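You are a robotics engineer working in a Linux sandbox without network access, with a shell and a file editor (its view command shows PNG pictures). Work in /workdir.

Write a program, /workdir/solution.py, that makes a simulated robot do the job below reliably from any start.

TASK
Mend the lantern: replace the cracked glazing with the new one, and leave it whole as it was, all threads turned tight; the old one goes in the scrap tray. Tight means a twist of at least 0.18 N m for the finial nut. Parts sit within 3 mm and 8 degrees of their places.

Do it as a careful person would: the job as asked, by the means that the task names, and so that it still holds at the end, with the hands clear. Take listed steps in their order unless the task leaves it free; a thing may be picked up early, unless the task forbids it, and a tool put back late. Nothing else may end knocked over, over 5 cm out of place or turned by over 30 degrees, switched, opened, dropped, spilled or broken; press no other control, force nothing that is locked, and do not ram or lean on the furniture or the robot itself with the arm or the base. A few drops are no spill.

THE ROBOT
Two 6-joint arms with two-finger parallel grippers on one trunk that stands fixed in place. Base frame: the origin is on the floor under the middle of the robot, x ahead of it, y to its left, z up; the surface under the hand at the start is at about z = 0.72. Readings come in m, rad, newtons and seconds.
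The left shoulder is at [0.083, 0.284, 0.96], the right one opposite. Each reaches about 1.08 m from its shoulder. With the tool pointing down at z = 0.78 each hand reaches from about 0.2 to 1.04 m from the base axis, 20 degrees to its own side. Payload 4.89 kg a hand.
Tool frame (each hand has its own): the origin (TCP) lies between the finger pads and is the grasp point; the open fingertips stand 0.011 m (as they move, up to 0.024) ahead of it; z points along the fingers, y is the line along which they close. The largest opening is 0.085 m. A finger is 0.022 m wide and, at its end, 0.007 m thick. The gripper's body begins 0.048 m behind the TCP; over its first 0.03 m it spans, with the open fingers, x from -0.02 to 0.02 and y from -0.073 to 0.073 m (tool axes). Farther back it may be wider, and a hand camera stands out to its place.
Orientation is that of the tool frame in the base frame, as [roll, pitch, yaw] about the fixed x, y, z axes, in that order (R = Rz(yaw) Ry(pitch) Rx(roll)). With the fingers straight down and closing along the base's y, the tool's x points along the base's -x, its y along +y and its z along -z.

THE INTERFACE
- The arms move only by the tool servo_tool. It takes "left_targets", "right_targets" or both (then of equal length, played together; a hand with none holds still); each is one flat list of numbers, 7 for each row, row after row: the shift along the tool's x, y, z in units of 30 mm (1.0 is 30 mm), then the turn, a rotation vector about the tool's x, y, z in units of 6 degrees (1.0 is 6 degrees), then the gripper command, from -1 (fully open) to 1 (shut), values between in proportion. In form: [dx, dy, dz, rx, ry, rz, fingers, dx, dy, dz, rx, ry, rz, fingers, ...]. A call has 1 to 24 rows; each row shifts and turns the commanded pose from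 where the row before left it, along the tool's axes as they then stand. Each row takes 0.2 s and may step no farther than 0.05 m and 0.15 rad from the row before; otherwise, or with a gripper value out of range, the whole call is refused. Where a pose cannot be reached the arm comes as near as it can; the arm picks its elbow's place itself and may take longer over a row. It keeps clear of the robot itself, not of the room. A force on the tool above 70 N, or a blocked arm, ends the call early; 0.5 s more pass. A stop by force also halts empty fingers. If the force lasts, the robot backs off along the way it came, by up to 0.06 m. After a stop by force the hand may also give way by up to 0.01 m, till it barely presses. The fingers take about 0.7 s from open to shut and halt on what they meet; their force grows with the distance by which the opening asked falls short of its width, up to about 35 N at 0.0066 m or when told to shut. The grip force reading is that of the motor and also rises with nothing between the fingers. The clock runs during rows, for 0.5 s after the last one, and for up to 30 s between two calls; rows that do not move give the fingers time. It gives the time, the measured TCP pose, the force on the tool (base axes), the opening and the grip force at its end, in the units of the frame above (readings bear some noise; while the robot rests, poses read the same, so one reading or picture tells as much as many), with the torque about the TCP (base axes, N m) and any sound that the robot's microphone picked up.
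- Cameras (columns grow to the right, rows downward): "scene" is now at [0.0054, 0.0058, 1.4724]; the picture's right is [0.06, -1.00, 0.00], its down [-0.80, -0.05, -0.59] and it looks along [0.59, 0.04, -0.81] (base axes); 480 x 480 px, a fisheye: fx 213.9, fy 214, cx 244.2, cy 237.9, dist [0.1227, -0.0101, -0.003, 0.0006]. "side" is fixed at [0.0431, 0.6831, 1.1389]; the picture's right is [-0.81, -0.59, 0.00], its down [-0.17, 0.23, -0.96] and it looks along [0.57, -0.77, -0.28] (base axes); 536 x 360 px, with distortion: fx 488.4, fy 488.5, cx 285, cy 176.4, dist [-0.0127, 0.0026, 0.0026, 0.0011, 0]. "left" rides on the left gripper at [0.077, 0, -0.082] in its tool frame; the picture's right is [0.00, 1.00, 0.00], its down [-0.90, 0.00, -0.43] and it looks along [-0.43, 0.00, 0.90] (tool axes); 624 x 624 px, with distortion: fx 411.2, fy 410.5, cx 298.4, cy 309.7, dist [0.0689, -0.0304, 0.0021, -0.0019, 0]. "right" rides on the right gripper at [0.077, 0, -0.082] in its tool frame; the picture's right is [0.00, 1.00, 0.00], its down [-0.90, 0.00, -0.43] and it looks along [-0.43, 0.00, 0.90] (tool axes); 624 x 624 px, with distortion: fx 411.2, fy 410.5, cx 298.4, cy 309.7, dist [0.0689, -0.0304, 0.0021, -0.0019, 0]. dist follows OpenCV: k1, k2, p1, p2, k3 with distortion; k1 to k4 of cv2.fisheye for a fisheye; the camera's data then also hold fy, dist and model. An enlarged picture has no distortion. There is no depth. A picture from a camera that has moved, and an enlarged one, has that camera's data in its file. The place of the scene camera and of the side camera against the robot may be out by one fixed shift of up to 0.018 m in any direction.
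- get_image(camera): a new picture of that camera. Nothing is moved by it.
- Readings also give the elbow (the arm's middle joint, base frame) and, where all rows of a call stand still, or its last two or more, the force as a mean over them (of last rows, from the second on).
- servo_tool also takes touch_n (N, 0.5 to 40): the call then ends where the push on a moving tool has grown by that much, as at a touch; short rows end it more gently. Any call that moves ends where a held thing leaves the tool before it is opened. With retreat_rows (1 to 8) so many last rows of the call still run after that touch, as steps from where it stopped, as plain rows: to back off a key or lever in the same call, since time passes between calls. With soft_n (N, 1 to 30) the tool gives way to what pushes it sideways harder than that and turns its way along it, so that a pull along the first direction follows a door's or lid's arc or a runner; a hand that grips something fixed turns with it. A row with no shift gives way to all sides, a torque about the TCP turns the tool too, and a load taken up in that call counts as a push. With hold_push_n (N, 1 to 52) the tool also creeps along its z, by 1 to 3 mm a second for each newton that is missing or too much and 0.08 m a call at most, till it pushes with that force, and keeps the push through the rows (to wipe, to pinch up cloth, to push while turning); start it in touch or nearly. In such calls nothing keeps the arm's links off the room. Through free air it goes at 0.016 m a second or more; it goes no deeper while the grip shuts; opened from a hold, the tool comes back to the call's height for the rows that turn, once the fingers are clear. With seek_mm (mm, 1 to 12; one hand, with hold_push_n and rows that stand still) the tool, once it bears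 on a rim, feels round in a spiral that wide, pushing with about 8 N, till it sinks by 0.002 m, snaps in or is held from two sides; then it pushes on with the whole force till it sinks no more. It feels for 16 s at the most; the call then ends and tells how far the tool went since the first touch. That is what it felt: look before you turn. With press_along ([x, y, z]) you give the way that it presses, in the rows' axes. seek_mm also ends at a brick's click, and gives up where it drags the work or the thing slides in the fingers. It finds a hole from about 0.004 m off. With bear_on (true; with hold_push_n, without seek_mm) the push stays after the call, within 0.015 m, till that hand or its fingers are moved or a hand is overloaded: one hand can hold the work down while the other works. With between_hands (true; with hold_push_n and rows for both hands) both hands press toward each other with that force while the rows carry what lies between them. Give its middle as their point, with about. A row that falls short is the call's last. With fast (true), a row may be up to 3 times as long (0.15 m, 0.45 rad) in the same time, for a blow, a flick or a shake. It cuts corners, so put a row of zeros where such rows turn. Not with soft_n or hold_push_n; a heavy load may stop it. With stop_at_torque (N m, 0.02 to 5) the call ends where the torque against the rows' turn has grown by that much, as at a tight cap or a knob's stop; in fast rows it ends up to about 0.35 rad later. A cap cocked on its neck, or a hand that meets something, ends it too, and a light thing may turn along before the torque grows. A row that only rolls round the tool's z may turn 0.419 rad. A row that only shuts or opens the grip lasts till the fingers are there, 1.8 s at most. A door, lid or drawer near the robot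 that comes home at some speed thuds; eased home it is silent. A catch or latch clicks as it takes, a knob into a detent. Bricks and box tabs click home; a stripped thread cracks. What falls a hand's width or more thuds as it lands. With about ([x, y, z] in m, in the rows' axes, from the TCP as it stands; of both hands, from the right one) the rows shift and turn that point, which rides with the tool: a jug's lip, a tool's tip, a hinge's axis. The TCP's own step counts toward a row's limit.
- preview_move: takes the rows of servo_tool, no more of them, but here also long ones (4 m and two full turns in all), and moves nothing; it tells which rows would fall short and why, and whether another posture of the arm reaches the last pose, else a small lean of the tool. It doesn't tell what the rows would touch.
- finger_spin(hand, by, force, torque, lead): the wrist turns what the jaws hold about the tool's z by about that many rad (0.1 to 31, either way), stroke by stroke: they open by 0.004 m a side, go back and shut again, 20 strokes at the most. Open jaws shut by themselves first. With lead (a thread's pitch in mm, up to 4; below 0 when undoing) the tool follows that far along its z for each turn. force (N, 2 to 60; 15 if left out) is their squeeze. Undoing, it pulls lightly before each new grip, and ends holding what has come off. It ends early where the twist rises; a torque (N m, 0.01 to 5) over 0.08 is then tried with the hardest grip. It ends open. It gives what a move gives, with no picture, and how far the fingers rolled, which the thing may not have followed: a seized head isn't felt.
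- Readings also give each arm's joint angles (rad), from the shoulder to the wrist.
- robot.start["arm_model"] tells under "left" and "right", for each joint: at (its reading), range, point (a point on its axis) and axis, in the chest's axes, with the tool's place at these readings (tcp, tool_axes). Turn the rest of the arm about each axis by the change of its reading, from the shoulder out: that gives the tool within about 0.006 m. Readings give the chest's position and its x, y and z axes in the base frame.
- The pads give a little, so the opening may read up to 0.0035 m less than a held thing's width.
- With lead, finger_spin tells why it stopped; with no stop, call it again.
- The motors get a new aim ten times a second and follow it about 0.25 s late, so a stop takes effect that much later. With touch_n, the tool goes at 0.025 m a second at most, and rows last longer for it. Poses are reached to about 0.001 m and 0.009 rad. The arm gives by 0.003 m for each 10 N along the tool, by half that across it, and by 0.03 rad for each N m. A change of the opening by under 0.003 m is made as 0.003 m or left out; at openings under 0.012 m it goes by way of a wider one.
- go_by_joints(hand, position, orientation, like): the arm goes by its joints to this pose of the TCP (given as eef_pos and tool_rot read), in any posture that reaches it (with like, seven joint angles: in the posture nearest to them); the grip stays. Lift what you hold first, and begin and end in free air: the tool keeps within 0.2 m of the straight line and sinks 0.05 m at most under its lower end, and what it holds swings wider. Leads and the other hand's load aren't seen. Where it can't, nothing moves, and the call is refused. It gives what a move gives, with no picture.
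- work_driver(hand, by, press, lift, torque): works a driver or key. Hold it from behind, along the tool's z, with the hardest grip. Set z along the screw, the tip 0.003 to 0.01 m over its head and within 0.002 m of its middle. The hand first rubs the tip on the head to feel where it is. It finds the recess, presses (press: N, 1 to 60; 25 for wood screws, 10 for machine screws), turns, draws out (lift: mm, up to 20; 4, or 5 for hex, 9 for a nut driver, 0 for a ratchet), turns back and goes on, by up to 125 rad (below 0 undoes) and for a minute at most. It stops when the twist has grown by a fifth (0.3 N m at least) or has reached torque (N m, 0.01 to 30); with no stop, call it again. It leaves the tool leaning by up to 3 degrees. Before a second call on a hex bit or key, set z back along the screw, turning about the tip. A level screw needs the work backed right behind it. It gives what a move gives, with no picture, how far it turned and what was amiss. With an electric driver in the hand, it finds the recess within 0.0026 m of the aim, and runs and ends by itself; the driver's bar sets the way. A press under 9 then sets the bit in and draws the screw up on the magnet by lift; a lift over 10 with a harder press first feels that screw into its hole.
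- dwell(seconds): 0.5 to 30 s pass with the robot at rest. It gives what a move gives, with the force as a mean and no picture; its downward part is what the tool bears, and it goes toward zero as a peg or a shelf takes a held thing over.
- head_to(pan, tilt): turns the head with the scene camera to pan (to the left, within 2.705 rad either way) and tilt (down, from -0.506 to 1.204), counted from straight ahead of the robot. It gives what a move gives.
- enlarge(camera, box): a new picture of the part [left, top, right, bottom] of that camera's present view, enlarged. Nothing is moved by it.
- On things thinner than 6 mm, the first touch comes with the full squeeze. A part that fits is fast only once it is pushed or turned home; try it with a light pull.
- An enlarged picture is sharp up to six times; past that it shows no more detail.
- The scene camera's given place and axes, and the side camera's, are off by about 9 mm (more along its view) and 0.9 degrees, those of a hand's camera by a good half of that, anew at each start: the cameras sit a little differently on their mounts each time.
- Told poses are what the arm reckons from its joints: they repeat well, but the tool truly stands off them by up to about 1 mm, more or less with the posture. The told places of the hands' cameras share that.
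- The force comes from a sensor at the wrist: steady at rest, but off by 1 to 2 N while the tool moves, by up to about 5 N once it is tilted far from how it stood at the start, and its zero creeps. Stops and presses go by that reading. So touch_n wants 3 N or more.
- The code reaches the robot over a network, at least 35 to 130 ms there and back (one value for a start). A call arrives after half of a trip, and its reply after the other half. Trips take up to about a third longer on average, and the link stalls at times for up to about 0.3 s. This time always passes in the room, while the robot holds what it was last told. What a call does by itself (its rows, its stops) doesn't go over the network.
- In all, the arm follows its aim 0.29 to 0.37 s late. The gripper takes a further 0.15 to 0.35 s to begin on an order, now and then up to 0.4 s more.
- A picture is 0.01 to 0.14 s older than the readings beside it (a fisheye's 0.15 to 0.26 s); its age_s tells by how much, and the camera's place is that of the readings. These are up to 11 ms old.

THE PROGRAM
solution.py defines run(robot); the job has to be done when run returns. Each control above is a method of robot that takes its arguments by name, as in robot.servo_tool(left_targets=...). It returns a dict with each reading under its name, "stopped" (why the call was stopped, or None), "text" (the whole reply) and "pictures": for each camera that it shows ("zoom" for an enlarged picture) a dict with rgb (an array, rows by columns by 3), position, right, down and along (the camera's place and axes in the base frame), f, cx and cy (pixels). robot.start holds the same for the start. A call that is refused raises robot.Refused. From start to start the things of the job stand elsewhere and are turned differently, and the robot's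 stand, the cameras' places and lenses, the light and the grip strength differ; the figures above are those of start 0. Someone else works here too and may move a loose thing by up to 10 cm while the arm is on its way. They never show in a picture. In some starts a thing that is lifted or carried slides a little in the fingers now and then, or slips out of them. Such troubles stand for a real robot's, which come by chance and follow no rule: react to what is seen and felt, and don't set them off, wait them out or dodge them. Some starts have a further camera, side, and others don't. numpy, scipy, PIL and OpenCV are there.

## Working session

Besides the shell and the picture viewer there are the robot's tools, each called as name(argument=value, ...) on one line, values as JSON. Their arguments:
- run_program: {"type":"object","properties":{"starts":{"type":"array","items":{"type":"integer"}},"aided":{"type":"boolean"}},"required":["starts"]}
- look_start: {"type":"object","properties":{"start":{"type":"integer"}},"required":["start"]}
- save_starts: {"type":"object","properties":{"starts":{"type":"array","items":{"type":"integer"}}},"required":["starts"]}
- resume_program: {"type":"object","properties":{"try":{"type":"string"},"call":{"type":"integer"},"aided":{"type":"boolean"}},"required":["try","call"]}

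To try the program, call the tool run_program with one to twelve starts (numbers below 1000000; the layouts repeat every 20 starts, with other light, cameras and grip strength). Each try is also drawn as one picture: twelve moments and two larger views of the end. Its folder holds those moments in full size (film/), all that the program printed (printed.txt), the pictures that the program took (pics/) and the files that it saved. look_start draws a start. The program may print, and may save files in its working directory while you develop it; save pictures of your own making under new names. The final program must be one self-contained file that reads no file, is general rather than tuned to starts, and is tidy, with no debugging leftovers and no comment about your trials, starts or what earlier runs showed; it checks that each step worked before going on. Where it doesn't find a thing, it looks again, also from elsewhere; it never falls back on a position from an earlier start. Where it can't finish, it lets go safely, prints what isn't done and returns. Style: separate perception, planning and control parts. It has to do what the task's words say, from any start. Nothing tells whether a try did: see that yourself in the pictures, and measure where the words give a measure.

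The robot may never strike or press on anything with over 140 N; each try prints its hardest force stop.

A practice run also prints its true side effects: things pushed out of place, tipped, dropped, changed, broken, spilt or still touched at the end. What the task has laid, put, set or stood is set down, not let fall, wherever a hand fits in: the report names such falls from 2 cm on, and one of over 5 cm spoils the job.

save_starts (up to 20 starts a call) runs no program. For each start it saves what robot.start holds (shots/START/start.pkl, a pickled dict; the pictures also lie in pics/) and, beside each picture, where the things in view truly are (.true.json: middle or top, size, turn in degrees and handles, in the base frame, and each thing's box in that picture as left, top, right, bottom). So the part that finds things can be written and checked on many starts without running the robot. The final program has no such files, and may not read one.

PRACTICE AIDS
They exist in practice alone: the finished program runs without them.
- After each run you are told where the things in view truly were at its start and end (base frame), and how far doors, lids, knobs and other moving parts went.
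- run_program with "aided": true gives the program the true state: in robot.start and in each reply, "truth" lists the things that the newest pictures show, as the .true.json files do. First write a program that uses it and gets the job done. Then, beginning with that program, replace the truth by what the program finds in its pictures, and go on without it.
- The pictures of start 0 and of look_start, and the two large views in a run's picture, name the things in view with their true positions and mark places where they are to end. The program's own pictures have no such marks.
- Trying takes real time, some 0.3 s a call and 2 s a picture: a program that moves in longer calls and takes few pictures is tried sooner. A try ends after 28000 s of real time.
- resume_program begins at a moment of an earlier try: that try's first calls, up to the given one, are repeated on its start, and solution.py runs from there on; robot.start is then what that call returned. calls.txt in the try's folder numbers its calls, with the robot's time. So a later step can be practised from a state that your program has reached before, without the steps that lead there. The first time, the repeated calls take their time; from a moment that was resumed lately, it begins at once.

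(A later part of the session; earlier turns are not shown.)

run_program(starts=[0,18,46,25], aided=true)

```text
start 0: the program ran to its end; ended at 589 s after 440 calls; force stops 0; side effects: none; picture: runs/014_start0/film.png
truly, at the start (base frame, m): new glazing middle [0.504, 0.278, 0.757], turned 34.0 degrees; lantern roof middle [0.49, 0.05, 0.846], turned -90.0 degrees; finial nut middle [0.49, 0.05, 0.874], turned -90.0 degrees; cracked glazing middle [0.49, 0.05, 0.811], turned -90.0 degrees; lantern scrap top [0.49, -0.115, 0.733], turned -90.0 degrees; scrap tray middle [0.49, -0.115, 0.74], turned -90.0 degrees; lantern foot middle [0.49, 0.05, 0.799], turned -90.0 degrees; stern lantern board middle [0.54, 0.05, 0.724], turned -90.0 degrees; stern lantern leaflet middle [0.818, 0.104, 0.853], turned -86.0 degrees
truly, at the end (base frame, m): new glazing middle [0.491, 0.05, 0.811], turned 29.0 degrees; lantern roof middle [0.491, 0.05, 0.846], turned -92.0 degrees; finial nut middle [0.491, 0.05, 0.874], turned -53.0 degrees; cracked glazing middle [0.492, -0.115, 0.761], turned -90.0 degrees; lantern scrap top [0.49, -0.115, 0.733], turned -90.0 degrees
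Trouble: the right arm fell short of its goal.
p75 c438 see lantern [still_there<hover_over] q0.82 [491.5  49.4 798.7] lean 0.1 yaw -1.3 err [ 0.5 -0.6 -0.3] tilt 0
The lantern is mended; its nut stood a twist of 0.27 N m.

start 18: the program ran to its end; ended at 747 s after 563 calls; force stops 0; side effects: none; picture: runs/014_start18/film.png
truly, at the start (base frame, m): new glazing middle [0.496, 0.066, 0.753], turned -106.0 degrees; lantern roof middle [0.59, -0.05, 0.846], turned -90.0 degrees; finial nut middle [0.59, -0.05, 0.874], turned -90.0 degrees; cracked glazing middle [0.59, -0.05, 0.811], turned -90.0 degrees; lantern scrap top [0.59, -0.215, 0.733], turned -90.0 degrees; scrap tray middle [0.59, -0.215, 0.74], turned -90.0 degrees; lantern foot middle [0.59, -0.05, 0.799], turned -90.0 degrees; stern lantern board middle [0.64, -0.05, 0.724], turned -90.0 degrees
truly, at the end (base frame, m): new glazing middle [0.59, -0.05, 0.811], turned -93.0 degrees; lantern roof middle [0.589, -0.05, 0.846], turned -93.0 degrees; finial nut middle [0.589, -0.05, 0.874], turned -30.0 degrees; cracked glazing middle [0.592, -0.215, 0.761], turned -91.0 degrees; lantern scrap top [0.589, -0.215, 0.733], turned -90.0 degrees
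Trouble: the nut is not tight.
Trouble: the right arm fell short of its goal.
p82 c561 see lantern [still_there<hover_over] q0.84 [589.2 -49.8 799.1] lean 0.0 yaw -2.6 err [0.2 0.2 0.1] tilt 0
The lantern is mended; its nut stood a twist of 0.23 N m.

start 46: the program ran to its end; ended at 1246 s after 1006 calls; force stops 0; side effects: none; picture: runs/014_start46/film.png
truly, at the start (base frame, m): new glazing middle [0.692, 0.25, 0.757], turned 126.0 degrees; lantern roof middle [0.69, 0.05, 0.846], turned -90.0 degrees; finial nut middle [0.69, 0.05, 0.874], turned -90.0 degrees; cracked glazing middle [0.69, 0.05, 0.811], turned -90.0 degrees; lantern scrap top [0.69, -0.115, 0.733], turned -90.0 degrees; scrap tray middle [0.69, -0.115, 0.74], turned -90.0 degrees; lantern foot middle [0.69, 0.05, 0.799], turned -90.0 degrees; stern lantern board middle [0.74, 0.05, 0.724], turned -90.0 degrees
truly, at the end (base frame, m): new glazing middle [0.687, 0.048, 0.811], turned 142.0 degrees; lantern roof middle [0.687, 0.048, 0.846], turned -98.0 degrees; finial nut middle [0.687, 0.048, 0.874], turned -54.0 degrees; cracked glazing middle [0.689, -0.115, 0.761], turned -90.0 degrees; lantern scrap top [0.688, -0.116, 0.733], turned -90.0 degrees; lantern foot middle [0.687, 0.048, 0.799], turned -98.0 degrees; stern lantern board middle [0.739, 0.049, 0.724], turned -90.0 degrees; scrap tray middle [0.688, -0.116, 0.74], turned -90.0 degrees; stern lantern leaflet middle [1.02, -0.005, 0.853], turned -93.0 degrees
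Trouble: the nut is not tight.
Trouble: the nut is not down on the roof.
Trouble: the nut is not down on the roof.
Trouble: the nut is not down on the roof.
Trouble: the nut is not down on the roof.
Trouble: the nut is not down on the roof.
Giving up: the nut is not down on the roof.
Not done: put on the nut and turn it tight; check the finished work.

start 25: the program ran to its end; ended at 634 s after 471 calls; force stops 0; side effects: none; picture: runs/014_start25/film.png
truly, at the start (base frame, m): new glazing middle [0.689, 0.259, 0.757], turned 131.0 degrees; lantern roof middle [0.69, 0.05, 0.846], turned -90.0 degrees; finial nut middle [0.69, 0.05, 0.874], turned -90.0 degrees; cracked glazing middle [0.69, 0.05, 0.811], turned -90.0 degrees; lantern scrap top [0.69, -0.115, 0.733], turned -90.0 degrees; scrap tray middle [0.69, -0.115, 0.74], turned -90.0 degrees; lantern foot middle [0.69, 0.05, 0.799], turned -90.0 degrees; stern lantern board middle [0.74, 0.05, 0.724], turned -90.0 degrees
truly, at the end (base frame, m): new glazing middle [0.689, 0.049, 0.811], turned 148.0 degrees; lantern roof middle [0.69, 0.049, 0.846], turned -91.0 degrees; finial nut middle [0.689, 0.049, 0.874], turned -25.0 degrees; cracked glazing middle [0.691, -0.115, 0.761], turned -90.0 degrees; lantern scrap top [0.69, -0.115, 0.733], turned -90.0 degrees

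p82 c469 see lantern [still_there<hover_over] q0.87 [689.6  48.3 799.2] lean 0.0 yaw -1.3 err [ 0.6 -0.7  0.2] tilt 0
The lantern is mended; its nut stood a twist of 0.24 N m.
```

```bash
cd /workdir; cut -c1-170 runs/014_start0/out.txt | sed -n '/see new glazing/,$p' | grep -v "^p.*see lantern" | head -110
```

```text
p37 c191 see new glazing [still_there<hover_over] q0.80 [504.7 277.8 758. ] lean 0.0 yaw 4.4 err [ 0.7 -0.2  1. ] tilt 0
p38 c196 see new glazing [close_in<take] q0.87 [505.1 277.8 757.1] lean 0.0 yaw 4.4 err [ 1.1 -0.2  0.1] tilt 0
p39 c198 see new glazing [close_in<take] q0.85 [505.3 277.7 756.9] lean 0.1 yaw 4.4 err [ 1.3 -0.3 -0.1] tilt 0
p40 c202 hold new glazing [take<put_on] q0.94 [-0.5 -0.1 20.5] lean 0.2 at [505.5 278.5 932.2] err [ 0.5 -0.5  0.2] tilt 0
p42 c207 hold new glazing [seat<put_on] q0.84 [-0.1 -0.4 20.6] lean 0.2 at [491.   50.5 931.8] err [ 1.  -0.5 -0.2] tilt 0
   lag seat<put_on [ 0.  -0.2  0.7] [1.7 1.3 3. ]
p44 c210 hold new glazing [seat<put_on] q0.81 [-0.4 -0.3 20.6] lean 0.2 at [491.5  48.5 827.9] err [ 0.5 -0.5 -0.1] tilt 0
   lag seat<put_on [-0.2 -0.5  1.2] [ 0.2 -2.9 -1.6]
   c213 t287.3 probe<lower<seat [0.491, 0.0499, 0.8314] F[0.9, -0.5, 0.5] T-0.01 w0.05 stopped in row 7 (right hand): the force on the tool changed by as much as was aske
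p46 c214 hold new glazing [lower<seat] q0.85 [-0.4 -0.4 20.4] lean 0.1 at [491.5  49.5 811. ] err [ 0.5 -0.5 -0. ] tilt 0
lower new glazing [seat] off [-0.  -0.2 -0.4]
p47 c217 see new glazing [still_there<let_go] q0.95 [491.2  49.7 810.9] lean 0.3 yaw -0.1 err [ 0.2 -0.3 -0.1] tilt 0
p48 c222 see roof [still_there<hover_over] q0.69 [ 606.4 -147.9  743. ] lean 0.2 yaw 0.1 err [0.4 0.1 1. ] tilt 0
p49 c227 see roof [close_in<take] q0.74 [ 606.7 -148.3  742.1] lean 0.2 yaw 0.1 err [ 0.7 -0.3  0.1] tilt 0
p50 c229 see roof [close_in<take] q0.75 [ 606.8 -148.2  742.3] lean 0.1 yaw 0.1 err [ 0.8 -0.2  0.3] tilt 0
p51 c233 hold roof [take<put_on] q0.76 [-0.5 -0.  11.3] lean 0.2 at [ 607.3 -147.7  942.3] err [ 0.3 -0.7  0.3] tilt 0
p53 c238 hold roof [seat<put_on] q0.76 [-0.6 -0.3 11. ] lean 0.0 at [491.7  51.5 942.4] err [ 0.7 -0.5  0.4] tilt 0
   lag seat<put_on [ 0.1 -1.3 -0.2] [ 1.  -3.3 -2.6]
p55 c241 hold roof [seat<put_on] q0.75 [-0.7  0.  11.2] lean 0.0 at [491.   49.3 892.9] err [ 1.   0.3 -0.1] tilt 0
   lag seat<put_on [ 0.3 -0.9  0.4] [ 1.1 -5.4 -3.6]
   c244 t323.9 probe<lower<seat [0.4906, 0.0494, 0.8573] F[0.3, -0.9, -0.4] T0.0 w0.056 stopped in row 17 (right hand): the force on the tool changed by as much as was as
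p57 c245 hold roof [lower<seat] q0.74 [-0.7 -0.3 11.2] lean 0.1 at [491.4  49.1 846.1] err [1.4 0.1 0.1] tilt 0
lower roof [seat] off [ 0.1 -0.7 -0.2]
p58 c248 see roof [still_there<let_go] q0.72 [491.4  49.1 845.7] lean 0.1 yaw 0.1 err [ 1.4  0.1 -0.3] tilt 0
p59 c253 see finial nut [still_there<hover_over] q0.91 [606.5 -38.8 746.6] lean 0.2 yaw -0.3 err [-0.5  0.2  2.6] tilt 0
p60 c258 see finial nut [close_in<take] q0.87 [607.1 -38.9 745.1] lean 0.2 yaw -0.0 err [0.1 0.1 1.1] tilt 0
p61 c260 see finial nut [close_in<take] q0.90 [607.  -38.7 744.9] lean 0.3 yaw -0.5 err [0.  0.3 0.9] tilt 0
p62 c264 hold finial nut [take<fasten] q0.84 [-0.8  0.1 11.6] lean 0.9 at [607.7 -39.3 941.7] err [ 0.7 -0.3  0.7] tilt 0
p64 c269 hold finial nut [seat<fasten] q0.86 [-0.9 -0.2 11.9] lean 0.6 at [492.1  49.5 941.4] err [ 1.1 -0.5  0.4] tilt 1
   lag seat<fasten [-0.7  0.   0.1] [-0.1 -4.4  2.4]
p66 c272 hold finial nut [seat<fasten] q0.75 [-0.6 -0.1 11.4] lean 0.5 at [490.9  49.2 894.6] err [0.9 0.2 0.6] tilt 0
   lag seat<fasten [-0.2  0.1 -0.1] [ 1.1 -7.7  5.9]
   c275 t354.9 probe<lower<seat [0.4908, 0.0499, 0.8917] F[0.0, -0.7, 0.9] T-0.02 w0.0252 stopped in row 7 (right hand): the force on the tool changed by as much as was a
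p68 c276 hold finial nut [lower<seat] q0.84 [-0.5 -0.3 11.4] lean 0.1 at [491.3  49.6 880.3] err [ 0.3 -0.4  0.3] tilt 0
lower finial nut [seat] off [0.2 0.4 0.2]
p69 c279 see finial nut [still_there<let_go] q0.91 [491.2  49.7 880.6] lean 0.0 yaw 0.7 err [ 0.2 -0.3  0.6] tilt 0
p70 c284 see finial nut [still_there<hover_over] q0.90 [491.3  49.7 880.7] lean 0.0 yaw 0.5 err [ 0.3 -0.3  0.7] tilt 0
p71 c289 see finial nut [close_in<fasten] q0.91 [491.3  49.7 880.3] lean 0.1 yaw 0.6 err [ 0.3 -0.3  0.3] tilt 0
p72 c291 see finial nut [close_in<fasten] q0.88 [491.2  49.5 880.3] lean 0.1 yaw 0.7 err [ 0.2 -0.5  0.3] tilt 0
   c296 t378.8 roll<run_down<fasten [0.4911, 0.0503, 0.8922] F[1.8, 2.6, -0.7] T0.02 w0.0252  
   c301 t390.3 roll<run_down<fasten [0.4909, 0.0497, 0.891] F[0.8, 2.9, -0.8] T0.01 w0.0252  
   c306 t402.3 roll<run_down<fasten [0.4909, 0.0496, 0.89] F[1.0, -1.0, -0.2] T0.02 w0.0252  
   c311 t413.9 roll<run_down<fasten [0.4908, 0.0494, 0.8894] F[1.0, -0.7, -0.9] T-0.04 w0.0252  
   c316 t424.7 roll<run_down<fasten [0.4909, 0.0493, 0.8884] F[0.4, -0.6, -0.6] T0.02 w0.0252  
   c321 t435.7 roll<run_down<fasten [0.4907, 0.0496, 0.8875] F[0.5, -1.3, -0.9] T0.02 w0.0252  
   c326 t449.6 roll<run_down<fasten [0.4906, 0.0495, 0.8871] F[1.1, -0.7, -1.3] T0.01 w0.0252  
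   c327 t455.1 roll<run_down<fasten [0.4908, 0.0495, 0.8869] F[0.7, -0.5, -0.8] T0.0 w0.0252  
   c328 t456.9 roll<run_down<fasten [0.4908, 0.0495, 0.8869] F[0.6, -0.3, -0.1] T0.01 w0.0252  
   c333 t466.7 roll<run_down<fasten [0.4909, 0.0494, 0.8868] F[0.8, -0.6, -0.2] T-0.11 w0.0252 stopped in row 8 (right hand): the torque grew by the amount asked; the com
   c334 t468.0 open<tighten<fasten [0.4909, 0.0494, 0.8868] F[0.8, -0.7, -0.7] T-0.01 w0.0416  
   c339 t474.5 shut<tighten<fasten [0.4909, 0.0494, 0.8868] F[0.8, -0.7, -0.8] T-0.01 w0.0252  
   c340 t475.7 roll<tighten<fasten [0.4909, 0.0494, 0.8868] F[0.5, -0.1, -0.8] T0.14 w0.0252  
   c341 t476.9 roll<tighten<fasten [0.4909, 0.0494, 0.8868] F[0.7, -0.2, -0.9] T0.18 w0.0252  
   c342 t478.0 roll<tighten<fasten [0.4909, 0.0494, 0.8868] F[-0.2, -1.0, -0.4] T0.22 w0.0252  
   c343 t479.2 roll<tighten<fasten [0.4908, 0.0494, 0.8868] F[0.8, -0.7, -0.1] T0.26 w0.0252  
   c347 t483.5 roll<tighten<fasten [0.4908, 0.0494, 0.8868] F[0.0, -0.7, -0.6] T0.29 w0.0252  
   c351 t487.9 roll<tighten<fasten [0.4908, 0.0495, 0.8868] F[0.4, -0.2, -1.1] T0.35 w0.0252  
   c355 t492.2 roll<tighten<fasten [0.4907, 0.0495, 0.8868] F[0.7, 0.3, -1.2] T0.36 w0.0252  
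   c359 t496.6 roll<tighten<fasten [0.4907, 0.0496, 0.8868] F[0.4, -0.8, -0.3] T0.38 w0.0252  
   c363 t500.9 roll<tighten<fasten [0.4907, 0.0496, 0.8868] F[-0.4, -0.5, -0.9] T0.44 w0.0256  
   c367 t505.3 roll<tighten<fasten [0.4907, 0.0497, 0.8868] F[0.3, -1.3, -0.2] T0.39 w0.0256  
   c371 t509.8 roll<tighten<fasten [0.4906, 0.0498, 0.8867] F[0.2, -1.6, -1.1] T0.35 w0.0256  
   c375 t514.1 roll<tighten<fasten [0.4906, 0.0498, 0.8867] F[0.1, -1.2, -0.9] T0.35 w0.026  
   c379 t518.5 roll<tighten<fasten [0.4906, 0.0499, 0.8867] F[-0.4, -1.2, -1.1] T0.31 w0.026  
   c383 t522.8 roll<tighten<fasten [0.4907, 0.0496, 0.8867] F[0.4, -0.6, -1.0] T0.25 w0.026  
   c387 t527.2 roll<tighten<fasten [0.4907, 0.0496, 0.8867] F[-0.4, -0.5, -0.6] T0.24 w0.026  
   c391 t531.6 roll<tighten<fasten [0.4907, 0.0497, 0.8867] F[0.7, -1.1, -0.9] T0.19 w0.026  
   c392 t532.7 roll<tighten<fasten [0.4908, 0.0497, 0.8867] F[0.5, -1.9, -0.2] T0.15 w0.0256  
   c393 t533.9 roll<tighten<fasten [0.4908, 0.0497, 0.8867] F[-0.3, -1.0, -0.4] T0.06 w0.0256  
   c394 t535.0 roll<tighten<fasten [0.4908, 0.0497, 0.8867] F[0.5, -0.9, -0.9] T0.19 w0.0252  
   c395 t536.2 roll<tighten<fasten [0.4908, 0.0498, 0.8867] F[0.4, -0.5, -0.8] T0.34 w0.0252  
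   c399 t540.8 roll<tighten<fasten [0.4908, 0.0498, 0.8867] F[0.5, -0.6, -1.4] T0.45 w0.0252  
   c403 t545.1 roll<tighten<fasten [0.4909, 0.0499, 0.8867] F[-0.4, -1.0, -0.8] T0.44 w0.0256  
   c407 t549.5 roll<tighten<fasten [0.4909, 0.05, 0.8866] F[1.0, -1.5, -0.6] T0.37 w0.0256  
   c411 t553.8 roll<tighten<fasten [0.4908, 0.0496, 0.8866] F[-0.4, -1.8, -0.7] T0.33 w0.026  
   c415 t558.1 roll<tighten<fasten [0.4909, 0.0498, 0.8866] F[0.8, -1.2, -0.7] T0.3 w0.026  
   c419 t562.5 roll<tighten<fasten [0.4909, 0.0498, 0.8866] F[0.1, -0.9, -0.5] T0.25 w0.026  
   c423 t566.9 roll<tighten<fasten [0.4909, 0.0498, 0.8866] F[-0.4, -1.7, -1.1] T0.22 w0.026  
   c424 t568.0 roll<tighten<fasten [0.4909, 0.0498, 0.8866] F[-0.1, -1.9, -1.0] T0.17 w0.026  
   c425 t569.2 roll<tighten<fasten [0.491, 0.0498, 0.8866] F[0.2, -1.7, -0.7] T0.13 w0.0256  
   c426 t570.3 roll<tighten<fasten [0.491, 0.0498, 0.8866] F[0.3, -1.0, -1.2] T0.05 w0.0256  
   c427 t571.7 open<tighten<fasten [0.491, 0.0498, 0.8866] F[0.3, -1.0, -1.2] T-0.02 w0.0416  
p73 c429 see finial nut [still_there<fasten] q0.83 [491.4  49.  874.8] lean 0.3 yaw -7.4 err [ 0.4 -1.   0.8] tilt 0
Trouble: the right arm fell short of its goal.
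The lantern is mended; its nut stood a twist of 0.27 N m.
```

```bash
cd /workdir; grep -n "tighten\|Trouble\|run_down\|fasten" runs/014_start46/out.txt | cut -c1-170 | sed -n '4,62p' | awk 'NR<12 || NR%2==0'; grep -B3 -A3 "fell short" runs/014_start18/out.txt | cut -c1-170
```

```text
90:p73 c305 hold finial nut [seat<fasten] q0.79 [-0.1 -0.1 12.9] lean 0.2 at [687.9  50.8 893.6] err [-1.1 -0.2  0.6] tilt 0
91:   lag seat<fasten [0.2 0.  0.5] [ 0.2 -4.   2.6]
98:p78 c322 see finial nut [close_in<fasten] q0.92 [688.   50.5 880.5] lean 0.1 yaw 0.1 err [-1.  -0.5  0.5] tilt 0
99:p79 c324 see finial nut [close_in<fasten] q0.86 [687.8  50.5 880.2] lean 0.1 yaw 0.3 err [-1.2 -0.5  0.2] tilt 0
100:   c329 t426.6 roll<run_down<fasten [0.6883, 0.0502, 0.8921] F[-0.2, -2.2, 1.6] T0.0 w0.0252  
101:   c334 t437.6 roll<run_down<fasten [0.6882, 0.0502, 0.8908] F[-0.3, -0.4, 0.9] T0.01 w0.0252  
102:   c339 t450.1 roll<run_down<fasten [0.6882, 0.0504, 0.8903] F[-0.4, -0.3, 0.6] T0.03 w0.0252  
103:   c344 t461.8 roll<run_down<fasten [0.6884, 0.0504, 0.8892] F[-0.5, 0.0, 1.2] T0.03 w0.0252  
104:   c349 t474.0 roll<run_down<fasten [0.6882, 0.0505, 0.8888] F[-0.7, -0.1, 0.7] T-0.03 w0.0252  
105:   c354 t486.7 roll<run_down<fasten [0.6884, 0.0508, 0.8883] F[0.1, -0.2, 0.7] T0.01 w0.0252  
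106:   c355 t492.2 roll<run_down<fasten [0.6884, 0.0504, 0.888] F[-0.7, -0.2, 1.0] T-0.01 w0.0252  
107:   c356 t493.9 roll<run_down<fasten [0.6883, 0.0505, 0.8879] F[-0.2, -0.1, 0.4] T0.01 w0.0252  
109:   c362 t512.3 roll<run_down<fasten [0.6882, 0.0508, 0.8873] F[-0.7, -0.6, 0.7] T0.02 w0.0252  
111:   c368 t524.0 roll<run_down<fasten [0.6882, 0.0511, 0.8869] F[-0.2, 0.1, 1.1] T-0.11 w0.0252 stopped in row 8 (right hand): the torque grew by the amount asked; the 
113:   c374 t531.4 shut<tighten<fasten [0.6882, 0.0511, 0.887] F[-0.2, -0.2, 0.7] T0.0 w0.0252  
115:   c376 t533.7 roll<tighten<fasten [0.6882, 0.0511, 0.8869] F[-1.0, -0.5, 0.9] T0.15 w0.0252  
117:   c378 t535.9 roll<tighten<fasten [0.6882, 0.0511, 0.8869] F[-0.9, -0.1, 0.8] T0.22 w0.0252  
119:   c383 t541.6 roll<tighten<fasten [0.6881, 0.0512, 0.8869] F[-0.3, 0.0, 0.7] T0.28 w0.0252  
121:   c391 t550.6 roll<tighten<fasten [0.6882, 0.051, 0.887] F[-0.4, -0.1, 1.0] T0.36 w0.0252  
123:   c399 t559.6 roll<tighten<fasten [0.6881, 0.0511, 0.887] F[-0.7, -0.2, 0.8] T0.43 w0.0256  
125:   c407 t568.6 roll<tighten<fasten [0.6882, 0.051, 0.887] F[-0.2, 0.3, 0.6] T0.31 w0.026  
127:   c415 t577.6 roll<tighten<fasten [0.6882, 0.051, 0.8869] F[0.6, 2.6, 0.5] T0.24 w0.026  
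129:   c420 t583.2 roll<tighten<fasten [0.6883, 0.0509, 0.8869] F[-0.4, -0.1, 0.7] T0.14 w0.026  
131:   c422 t585.5 roll<tighten<fasten [0.6883, 0.051, 0.8869] F[-0.5, -0.2, 0.9] T0.02 w0.0256  
133:   c424 t587.8 roll<tighten<fasten [0.6884, 0.0511, 0.8869] F[-0.7, -0.2, 1.3] T0.29 w0.0252  
135:   c432 t596.8 roll<tighten<fasten [0.6884, 0.051, 0.8869] F[0.1, 0.4, 0.9] T0.39 w0.0256  
137:   c440 t605.8 roll<tighten<fasten [0.6885, 0.0512, 0.8869] F[0.0, 0.0, 0.8] T0.33 w0.026  
139:   c448 t614.8 roll<tighten<fasten [0.6884, 0.0508, 0.8869] F[-0.8, 0.6, 1.3] T0.21 w0.026  
141:   c450 t617.0 roll<tighten<fasten [0.6885, 0.0508, 0.8868] F[-0.8, 0.1, 1.2] T0.13 w0.0256  
143:   c452 t619.3 roll<tighten<fasten [0.6886, 0.0509, 0.8868] F[-0.4, -0.4, 1.1] T0.08 w0.0252  
145:p80 c455 see finial nut [still_there<fasten] q0.81 [687.4  50.1 874.5] lean 0.3 yaw 22.8 err [-0.6  0.1  0.5] tilt 0
148:p82 c465 see finial nut [close_in<fasten] q0.83 [687.2  50.2 874.8] lean 0.4 yaw -6.2 err [-0.8  0.2  0.8] tilt 0
150:   c472 t640.7 roll<run_down<fasten [0.6872, 0.0504, 0.8861] F[0.0, 0.5, 1.4] T-0.24 w0.0252 stopped in row 2 (right hand): the torque grew by the amount asked; the c
152:   c478 t648.1 shut<tighten<fasten [0.6872, 0.0504, 0.8861] F[-0.6, -0.3, 1.3] T0.0 w0.0252  
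154:   c483 t653.7 roll<tighten<fasten [0.6871, 0.0505, 0.8861] F[-0.4, 0.3, 1.7] T0.44 w0.0256  
   c550 t729.5 open<tighten<fasten [0.5896, -0.0491, 0.8865] F[0.0, -0.4, 1.2] T0.01 w0.0411  
p80 c552 see finial nut [still_there<fasten] q0.86 [589.1 -50.1 874.9] lean 0.4 yaw 15.1 err [ 0.1 -0.1  0.9] tilt 0
p81 c556 see lantern [still_there<hover_over] q0.84 [589.3 -49.9 799. ] lean 0.0 yaw -2.5 err [0.3 0.1 0. ] tilt 0
Trouble: the right arm fell short of its goal.
p82 c561 see lantern [still_there<hover_over] q0.84 [589.2 -49.8 799.1] lean 0.0 yaw -2.6 err [0.2 0.2 0.1] tilt 0
The lantern is mended; its nut stood a twist of 0.23 N m.
```

```bash
cd /workdir; grep -h "^lower\|feel_in" runs/014_*/out.txt | cut -c1-150; grep -n "torque grew" runs/014_start0/calls.txt | head -2 | cut -c1-600; sed -n '333p;213p' runs/014_start0/calls.txt | cut -c1-700; grep -h "scan" runs/014_start18/out.txt runs/014_start46/out.txt | cut -c1-150;  grep -h "new glazing" runs/014_start18/out.txt | cut -c1-170
```

```text
lower finial nut [set_down] off [ 0.3 -0.4  0.8]
lower roof [set_down] off [-0.2  0.1  0.2]
lower cracked glazing [set_down] off [0.6 0.2 0.2]
lower new glazing [seat] off [-0.  -0.2 -0.4]
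lower roof [seat] off [ 0.1 -0.7 -0.2]
lower finial nut [seat] off [0.2 0.4 0.2]
lower finial nut [set_down] off [-0.7  0.1  0.7]
lower roof [set_down] off [0.5 0.8 0.2]
lower cracked glazing [set_down] off [ 0.3 -0.4  0.2]
lower new glazing [seat] off [0.2 0.2 0.1]
lower roof [seat] off [ 0.4  0.6 -0.1]
lower finial nut [seat] off [-0.1 -0.6  0.6]
lower finial nut [set_down] off [-0.2 -0.7  1. ]
lower roof [set_down] off [0.  0.1 0.2]
lower cracked glazing [set_down] off [-0.1  0.4 -0.1]
lower new glazing [seat] off [ 0.1 -0.2 -0. ]
lower roof [seat] off [ 0.2  0.2 -0.3]
lower finial nut [seat] off [-0.7  0.6  0.1]
lower finial nut [set_down] off [ 0.1 -0.1  0.7]
lower roof [set_down] off [-0.3  0.5  0.1]
lower cracked glazing [set_down] off [-0.9  0.4  0.2]
lower new glazing [seat] off [ 0.1  0.2 -0. ]
lower roof [seat] off [0.3 0.  0.1]
lower finial nut [seat] off [-0.4 -0.1  0.1]
213 287.3 s servo_tool
333 466.7 s servo_tool
p5 c19 scan lantern q0.87 [589.2 -52.5 802.8] lean 0.2 yaw 0.2 err [-0.8 -2.5  3.8] tilt 0 cpu 13.2
p13 c44 scan scrap tray q0.77 [ 591.  -217.1  740. ] lean 0.0 yaw -0.0 err [ 1.  -2.1  0. ] tilt 0 cpu 0.1
p16 c50 scan new glazing q0.92 [495.9  65.6 754.1] lean 12.7 yaw 43.7 err [-0.1 -0.4  1.1] tilt 13 cpu 10.7
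p3 c17 scan lantern q0.84 [692.5  49.6 787.1] lean 0.1 yaw -0.4 err [  2.5  -0.4 -11.9] tilt 0 cpu 7.0
p11 c52 scan scrap tray q0.77 [ 690.7 -117.3  739.8] lean 0.0 yaw 0.2 err [ 0.7 -2.3 -0.2] tilt 0 cpu 0.1
p13 c57 scan new glazing q0.95 [692.3 250.  757.3] lean 0.3 yaw 36.1 err [ 0.3 -0.   0.3] tilt 0 cpu 0.8
p16 c50 scan new glazing q0.92 [495.9  65.6 754.1] lean 12.7 yaw 43.7 err [-0.1 -0.4  1.1] tilt 13 cpu 10.7
p40 c192 see new glazing [still_there<hover_over] q0.97 [495.9  66.1 754.1] lean 12.8 yaw 43.5 err [-0.1  0.1  1.1] tilt 13
p41 c197 see new glazing [close_in<take] q0.93 [495.9  65.8 753.6] lean 12.7 yaw -16.5 err [-0.1 -0.2  0.6] tilt 13
p42 c199 see new glazing [close_in<take] q0.90 [496.3  65.9 753.4] lean 12.7 yaw -16.5 err [ 0.3 -0.1  0.4] tilt 13
p43 c203 hold new glazing [take<put_on] q0.88 [-1.9 -0.8 20.5] lean 0.4 at [497.   65.5 932.4] err [0.  0.5 0.4] tilt 13
p45 c208 hold new glazing [seat<put_on] q0.81 [-1.7 -0.5 21.1] lean 0.4 at [589.3 -48.8 932.1] err [0.3 0.2 0.1] tilt 0
p47 c211 hold new glazing [seat<put_on] q0.75 [-1.6 -0.3 21.1] lean 0.3 at [589.2 -50.4 827.1] err [ 0.2 -0.4  0.1] tilt 0
p49 c215 hold new glazing [lower<seat] q0.79 [-1.8 -0.5 20.8] lean 0.5 at [589.6 -49.7 811.2] err [-0.4  0.3  0.2] tilt 0
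lower new glazing [seat] off [0.2 0.2 0.1]
p50 c218 see new glazing [still_there<let_go] q0.97 [589.9 -49.7 811. ] lean 0.1 yaw 0.1 err [-0.1  0.3  0. ] tilt 0
```

```bash
cd /workdir && wc -l src/*.py dev/*.py && cat mk.sh && cat src/1_geometry.py
```

```text
   234 src/1_geometry.py
   331 src/2_perception.py
   138 src/3_planning.py
   216 src/4_control.py
   363 src/5_job.py
    85 dev/aided.py
    75 dev/aided2.py
    34 dev/aided_lib.py
    17 dev/anom.py
    57 dev/ba.py
    60 dev/base.py
    73 dev/base2.py
    24 dev/dims.py
    34 dev/exp.py
    60 dev/harness.py
    16 dev/mont.py
     4 dev/run_tail.py
    18 dev/show.py
    14 dev/sideview.py
    26 dev/t1.py
    30 dev/t2.py
    21 dev/t3.py
    13 dev/t4.py
   138 dev/vis.py
  2081 total
#!/bin/bash
cd /workdir
cat src/[1-5]_*.py > solution.py
[ -n "$1" ] && cat dev/harness.py >> solution.py
[ -n "$2" ] && cat "$2" >> solution.py
python3 -c "import ast;exec(open('solution.py').read())" && wc -l solution.py
"""Mend the lantern: swap its cracked glazing for the new one and close it up again.

The nut and the roof are taken off and put aside, the cracked glazing goes into the scrap tray,
the new glazing, the roof and the nut go on, and the nut is turned tight.

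The file has five parts: models, perception, planning, control and the job that joins them.
Lengths are in metres and angles in radians, save for the profiles of the shapes (millimetres).
"""
import functools
import itertools
from collections import namedtuple

import cv2
import numpy as np
from scipy.optimize import least_squares
from scipy.spatial.transform import Rotation


class Trouble(Exception):
    """A step did not work out."""


class Dropped(Trouble):
    """The held thing is no longer between the fingers."""

    def __init__(self, thing):
        super().__init__(f"the {thing.name} slipped out of the fingers")
        self.thing = thing


# ==================================================================================================
# Models: poses, the things of the job and the hand
# ==================================================================================================

X, Y, Z = np.eye(3)
FINGERS_DOWN = np.diag([-1.0, 1.0, -1.0])
TABLE_HEIGHT = 0.72
MAT_THICKNESS = 0.009
WIDEST_OPENING = 0.0853


def turn(vector):
    """The rotation matrix of a rotation vector."""
    return cv2.Rodrigues(np.asarray(vector, float))[0]


def turn_vector(matrix):
    return Rotation.from_matrix(matrix).as_rotvec()


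def tipping(axis):
    """The rotation vector that tips the vertical onto a unit axis by the shortest way."""
    hinge = np.cross(Z, axis)
    sine = np.linalg.norm(hinge)
    return (hinge / sine if sine > 1e-9 else X) * np.arctan2(sine, axis[2])


def wrap(angle, period=2 * np.pi):
    return (angle + period / 2) % period - period / 2


class Pose:
    """A place p and an orientation R. Calling it maps points from its frame to the outer one."""

    def __init__(self, p=(0, 0, 0), R=np.eye(3)):
        self.p, self.R = np.array(p, float), np.array(R, float)

    def __call__(self, points):
        return np.asarray(points) @ self.R.T + self.p

    def __matmul__(self, other):
        return Pose(self(other.p), self.R @ other.R)

    def inverse(self):
        return Pose(-self.R.T @ self.p, self.R.T)

    def shifted(self, shift):
        return Pose(self.p + shift, self.R)

    def at_height(self, z):
        return Pose([*self.p[:2], z], self.R)

    def spun(self, angle):
        """This pose turned about its own z axis."""
        return Pose(self.p, self.R @ turn(angle * Z))

    def nudged(self, change):
        """This pose after a shift and a turn (six numbers) along the outer axes."""
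        return Pose(self.p + change[:3], turn(change[3:]) @ self.R)

    def levelled(self):
        """This pose with its z axis set upright."""
        return Pose(self.p, turn(-tipping(self.axis)) @ self.R)

    @property
    def axis(self):
        return self.R[:, 2]

    @property
    def lean(self):
        return np.arccos(np.clip(self.R[2, 2], -1, 1))

    @property
    def yaw(self):
        level = self.levelled().R
        return np.arctan2(level[1, 0], level[0, 0])


def hand_pose(place, yaw=0.0, tilt=(0, 0, 0)):
    """A tool pose with the fingers down, turned about the vertical and then tilted."""
    return Pose(place, turn(tilt) @ turn(yaw * Z) @ FINGERS_DOWN)


def normals_of(quads):
    normals = np.cross(quads[:, 2] - quads[:, 0], quads[:, 3] - quads[:, 1])
    return normals / np.linalg.norm(normals, axis=1, keepdims=True)


class Shape:
    """Solids round one axis. Each is (sides, profile), a profile a list of (apothem, height).

    Solids of up to six sides show their upright edges; the others look round.
    """

    def __init__(self, solids, middle=0.0):
        self.solids = [(sides, [(r, z - middle) for r, z in profile]) for sides, profile in solids]
        vertices, faces, edges = [], [], []
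        for sides, profile in self.solids:
            angles = np.pi / 2 + np.pi / sides * (1 + 2 * np.arange(sides))
            ring = np.stack([np.cos(angles), np.sin(angles)], 1) / np.cos(np.pi / sides)
            vertex0, face0, bands = len(vertices), len(faces), len(profile) - 1
            vertices += [(*(r * corner), z) for r, z in profile for corner in ring]
            for band, k in itertools.product(range(bands), range(sides)):
                a, b = vertex0 + band * sides + k, vertex0 + band * sides + (k + 1) % sides
                face = len(faces)
                faces.append((a, b, b + sides, a + sides))
                if profile[band][0] > 0:
                    edges.append((a, b, face, face0 + (band - 1) % bands * sides + k, True))
                if profile[band][1] != profile[band + 1][1]:
                    beside = face0 + band * sides + (k - 1) % sides
                    edges.append((a, a + sides, face, beside, sides <= 6))
        self.vertices = np.array(vertices) / 1000
        self.quads = self.vertices[np.array(faces)]
        self.normals = normals_of(self.quads)
        self.edges = np.array(edges, int)
        self.radius = np.linalg.norm(self.vertices, axis=1).max()
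        self.points = self.along(self.edges, self.lengths(self.vertices, self.edges) / 0.006 + 1)[0]

    @staticmethod
    def lengths(ends, edges):
        return np.linalg.norm(ends[edges[:, 1]] - ends[edges[:, 0]], axis=1)

    def along(self, edges, counts):
        """Points spread along edges, so many to each, and the edge of each point."""
        counts = np.round(counts).astype(int)
        edge = np.repeat(np.arange(len(edges)), counts)
        share = (np.arange(len(edge)) - (np.cumsum(counts) - counts)[edge] + 0.5) / counts[edge]
        start, end = self.vertices[edges[edge, 0]], self.vertices[edges[edge, 1]]
        return start + (end - start) * share[:, None], edge

    def facing(self, eye):
        """Which faces are turned toward an eye that is given in the shape's frame."""
        return np.einsum("ij,ij->i", self.normals, eye - self.quads[:, 0]) > 0

    def depth(self, orientation=np.eye(3)):
        """How far the shape reaches below its middle, upright or turned so."""
        return -(self.vertices @ orientation[2]).min()


class Thing:
    """A thing of the job. Its frame lies in its middle, with two flat sides facing along y.

    folds   how many turns about its axis look alike
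    width   across the sides that the fingers take
    hold    how far over its middle the TCP lies in a grip
    seat    the height of its middle over the foot's middle when it is on the lantern
    entry   how far over its seat it may first meet the lantern
    """

    def __init__(self, name, shape, folds, width=0, hold=0, seat=0, entry=0):
        self.name, self.shape, self.folds = name, shape, folds
        self.width, self.hold, self.seat, self.entry = width, hold, seat, entry
        self.period = 2 * np.pi / folds


FOOT_SHAPE = Shape([
    (4, [(0, 0), (57.6, 0), (57.6, 14.4), (44, 14.4), (44, 17.7), (0, 17.7)]),
    (6, [(0, 44), (14, 44), (27.1, 51), (27.1, 54), (21, 54), (21, 59), (0, 59)]),
    (16, [(0, 59), (7, 59), (7, 84.2), (2.85, 84.2), (2.85, 140), (0, 140)])], 70)
GLAZING_SHAPE = Shape([(6, [(21.2, 0), (25, 0), (25, 56), (21.2, 56), (21.2, 0)])], 28)
ROOF_SHAPE = Shape([
    (6, [(0, 0), (21, 0), (21, 6), (28, 6), (28, 14.9), (24.2, 14.9), (19.9, 21.9), (10.25, 26),
         (0, 26)])], 13)
NUT_SHAPE = Shape([
    (12, [(0, 0), (8, 0), (8, 3.1), (12.56, 3.1), (12.56, 12), (4.8, 17), (6.7, 20), (1.45, 30),
          (0, 30)])], 15)
TRAY_SHAPE = Shape([(4, [(0, 0), (55, 0), (55, 21), (51.5, 21), (51.5, 4), (0, 4)])], 11)

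FOOT = Thing("lantern", FOOT_SHAPE, 2)
TRAY = Thing("scrap tray", TRAY_SHAPE, 4)
OLD_GLAZING, NEW_GLAZING = (
    Thing(name, GLAZING_SHAPE, 6, width=0.050, hold=0.022, seat=0.012, entry=0.006)
    for name in ("cracked glazing", "new glazing"))
ROOF = Thing("roof", ROOF_SHAPE, 6, width=0.056, hold=0.011, seat=0.047, entry=0.036)
NUT = Thing("finial nut", NUT_SHAPE, 12, width=0.0253, hold=0.012, seat=0.075, entry=0.010)

BRASS_RADIUS = 0.035
TRAY_WIDTH, TRAY_FLOOR = 0.11, 0.004
THREAD_PITCH = 0.001
THREAD_LENGTH = 0.006
CUBE = Shape([(4, [(0, -1000), (1000, -1000), (1000, 1000), (0, 1000)])])


@functools.lru_cache(None)
def lantern_shape(parts):
    """The foot with these parts on their seats, in the foot's frame."""
    return Shape([(sides, [(r, z + 1000 * thing.seat) for r, z in profile])
                  for thing in (FOOT, *parts) for sides, profile in thing.shape.solids])


def gripper_boxes(opening):
    """Fingers, knuckles and palm as boxes (middle, half size) in the tool frame."""
    tip = np.sqrt(0.05715 ** 2 - (opening / 2 - 0.005) ** 2) - 0.0321
    boxes = [((0, 0, -0.075), (0.038, 0.05, 0.027))]
    for side in (-1, 1):
        boxes.append(((0, side * (opening / 2 + 0.007), tip - 0.021), (0.012, 0.008, 0.021)))
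        boxes.append(((0, side * (opening / 2 + 0.025), tip - 0.06), (0.017, 0.024, 0.032)))
    return np.array(boxes)


def hand_boxes(opening):
    """The gripper's boxes with the camera and the wrist."""
    behind = [((0.077, 0, -0.115), (0.028, 0.035, 0.05)), ((0, 0, -0.2), (0.05, 0.05, 0.1))]
    return np.concatenate([gripper_boxes(opening), behind])
```

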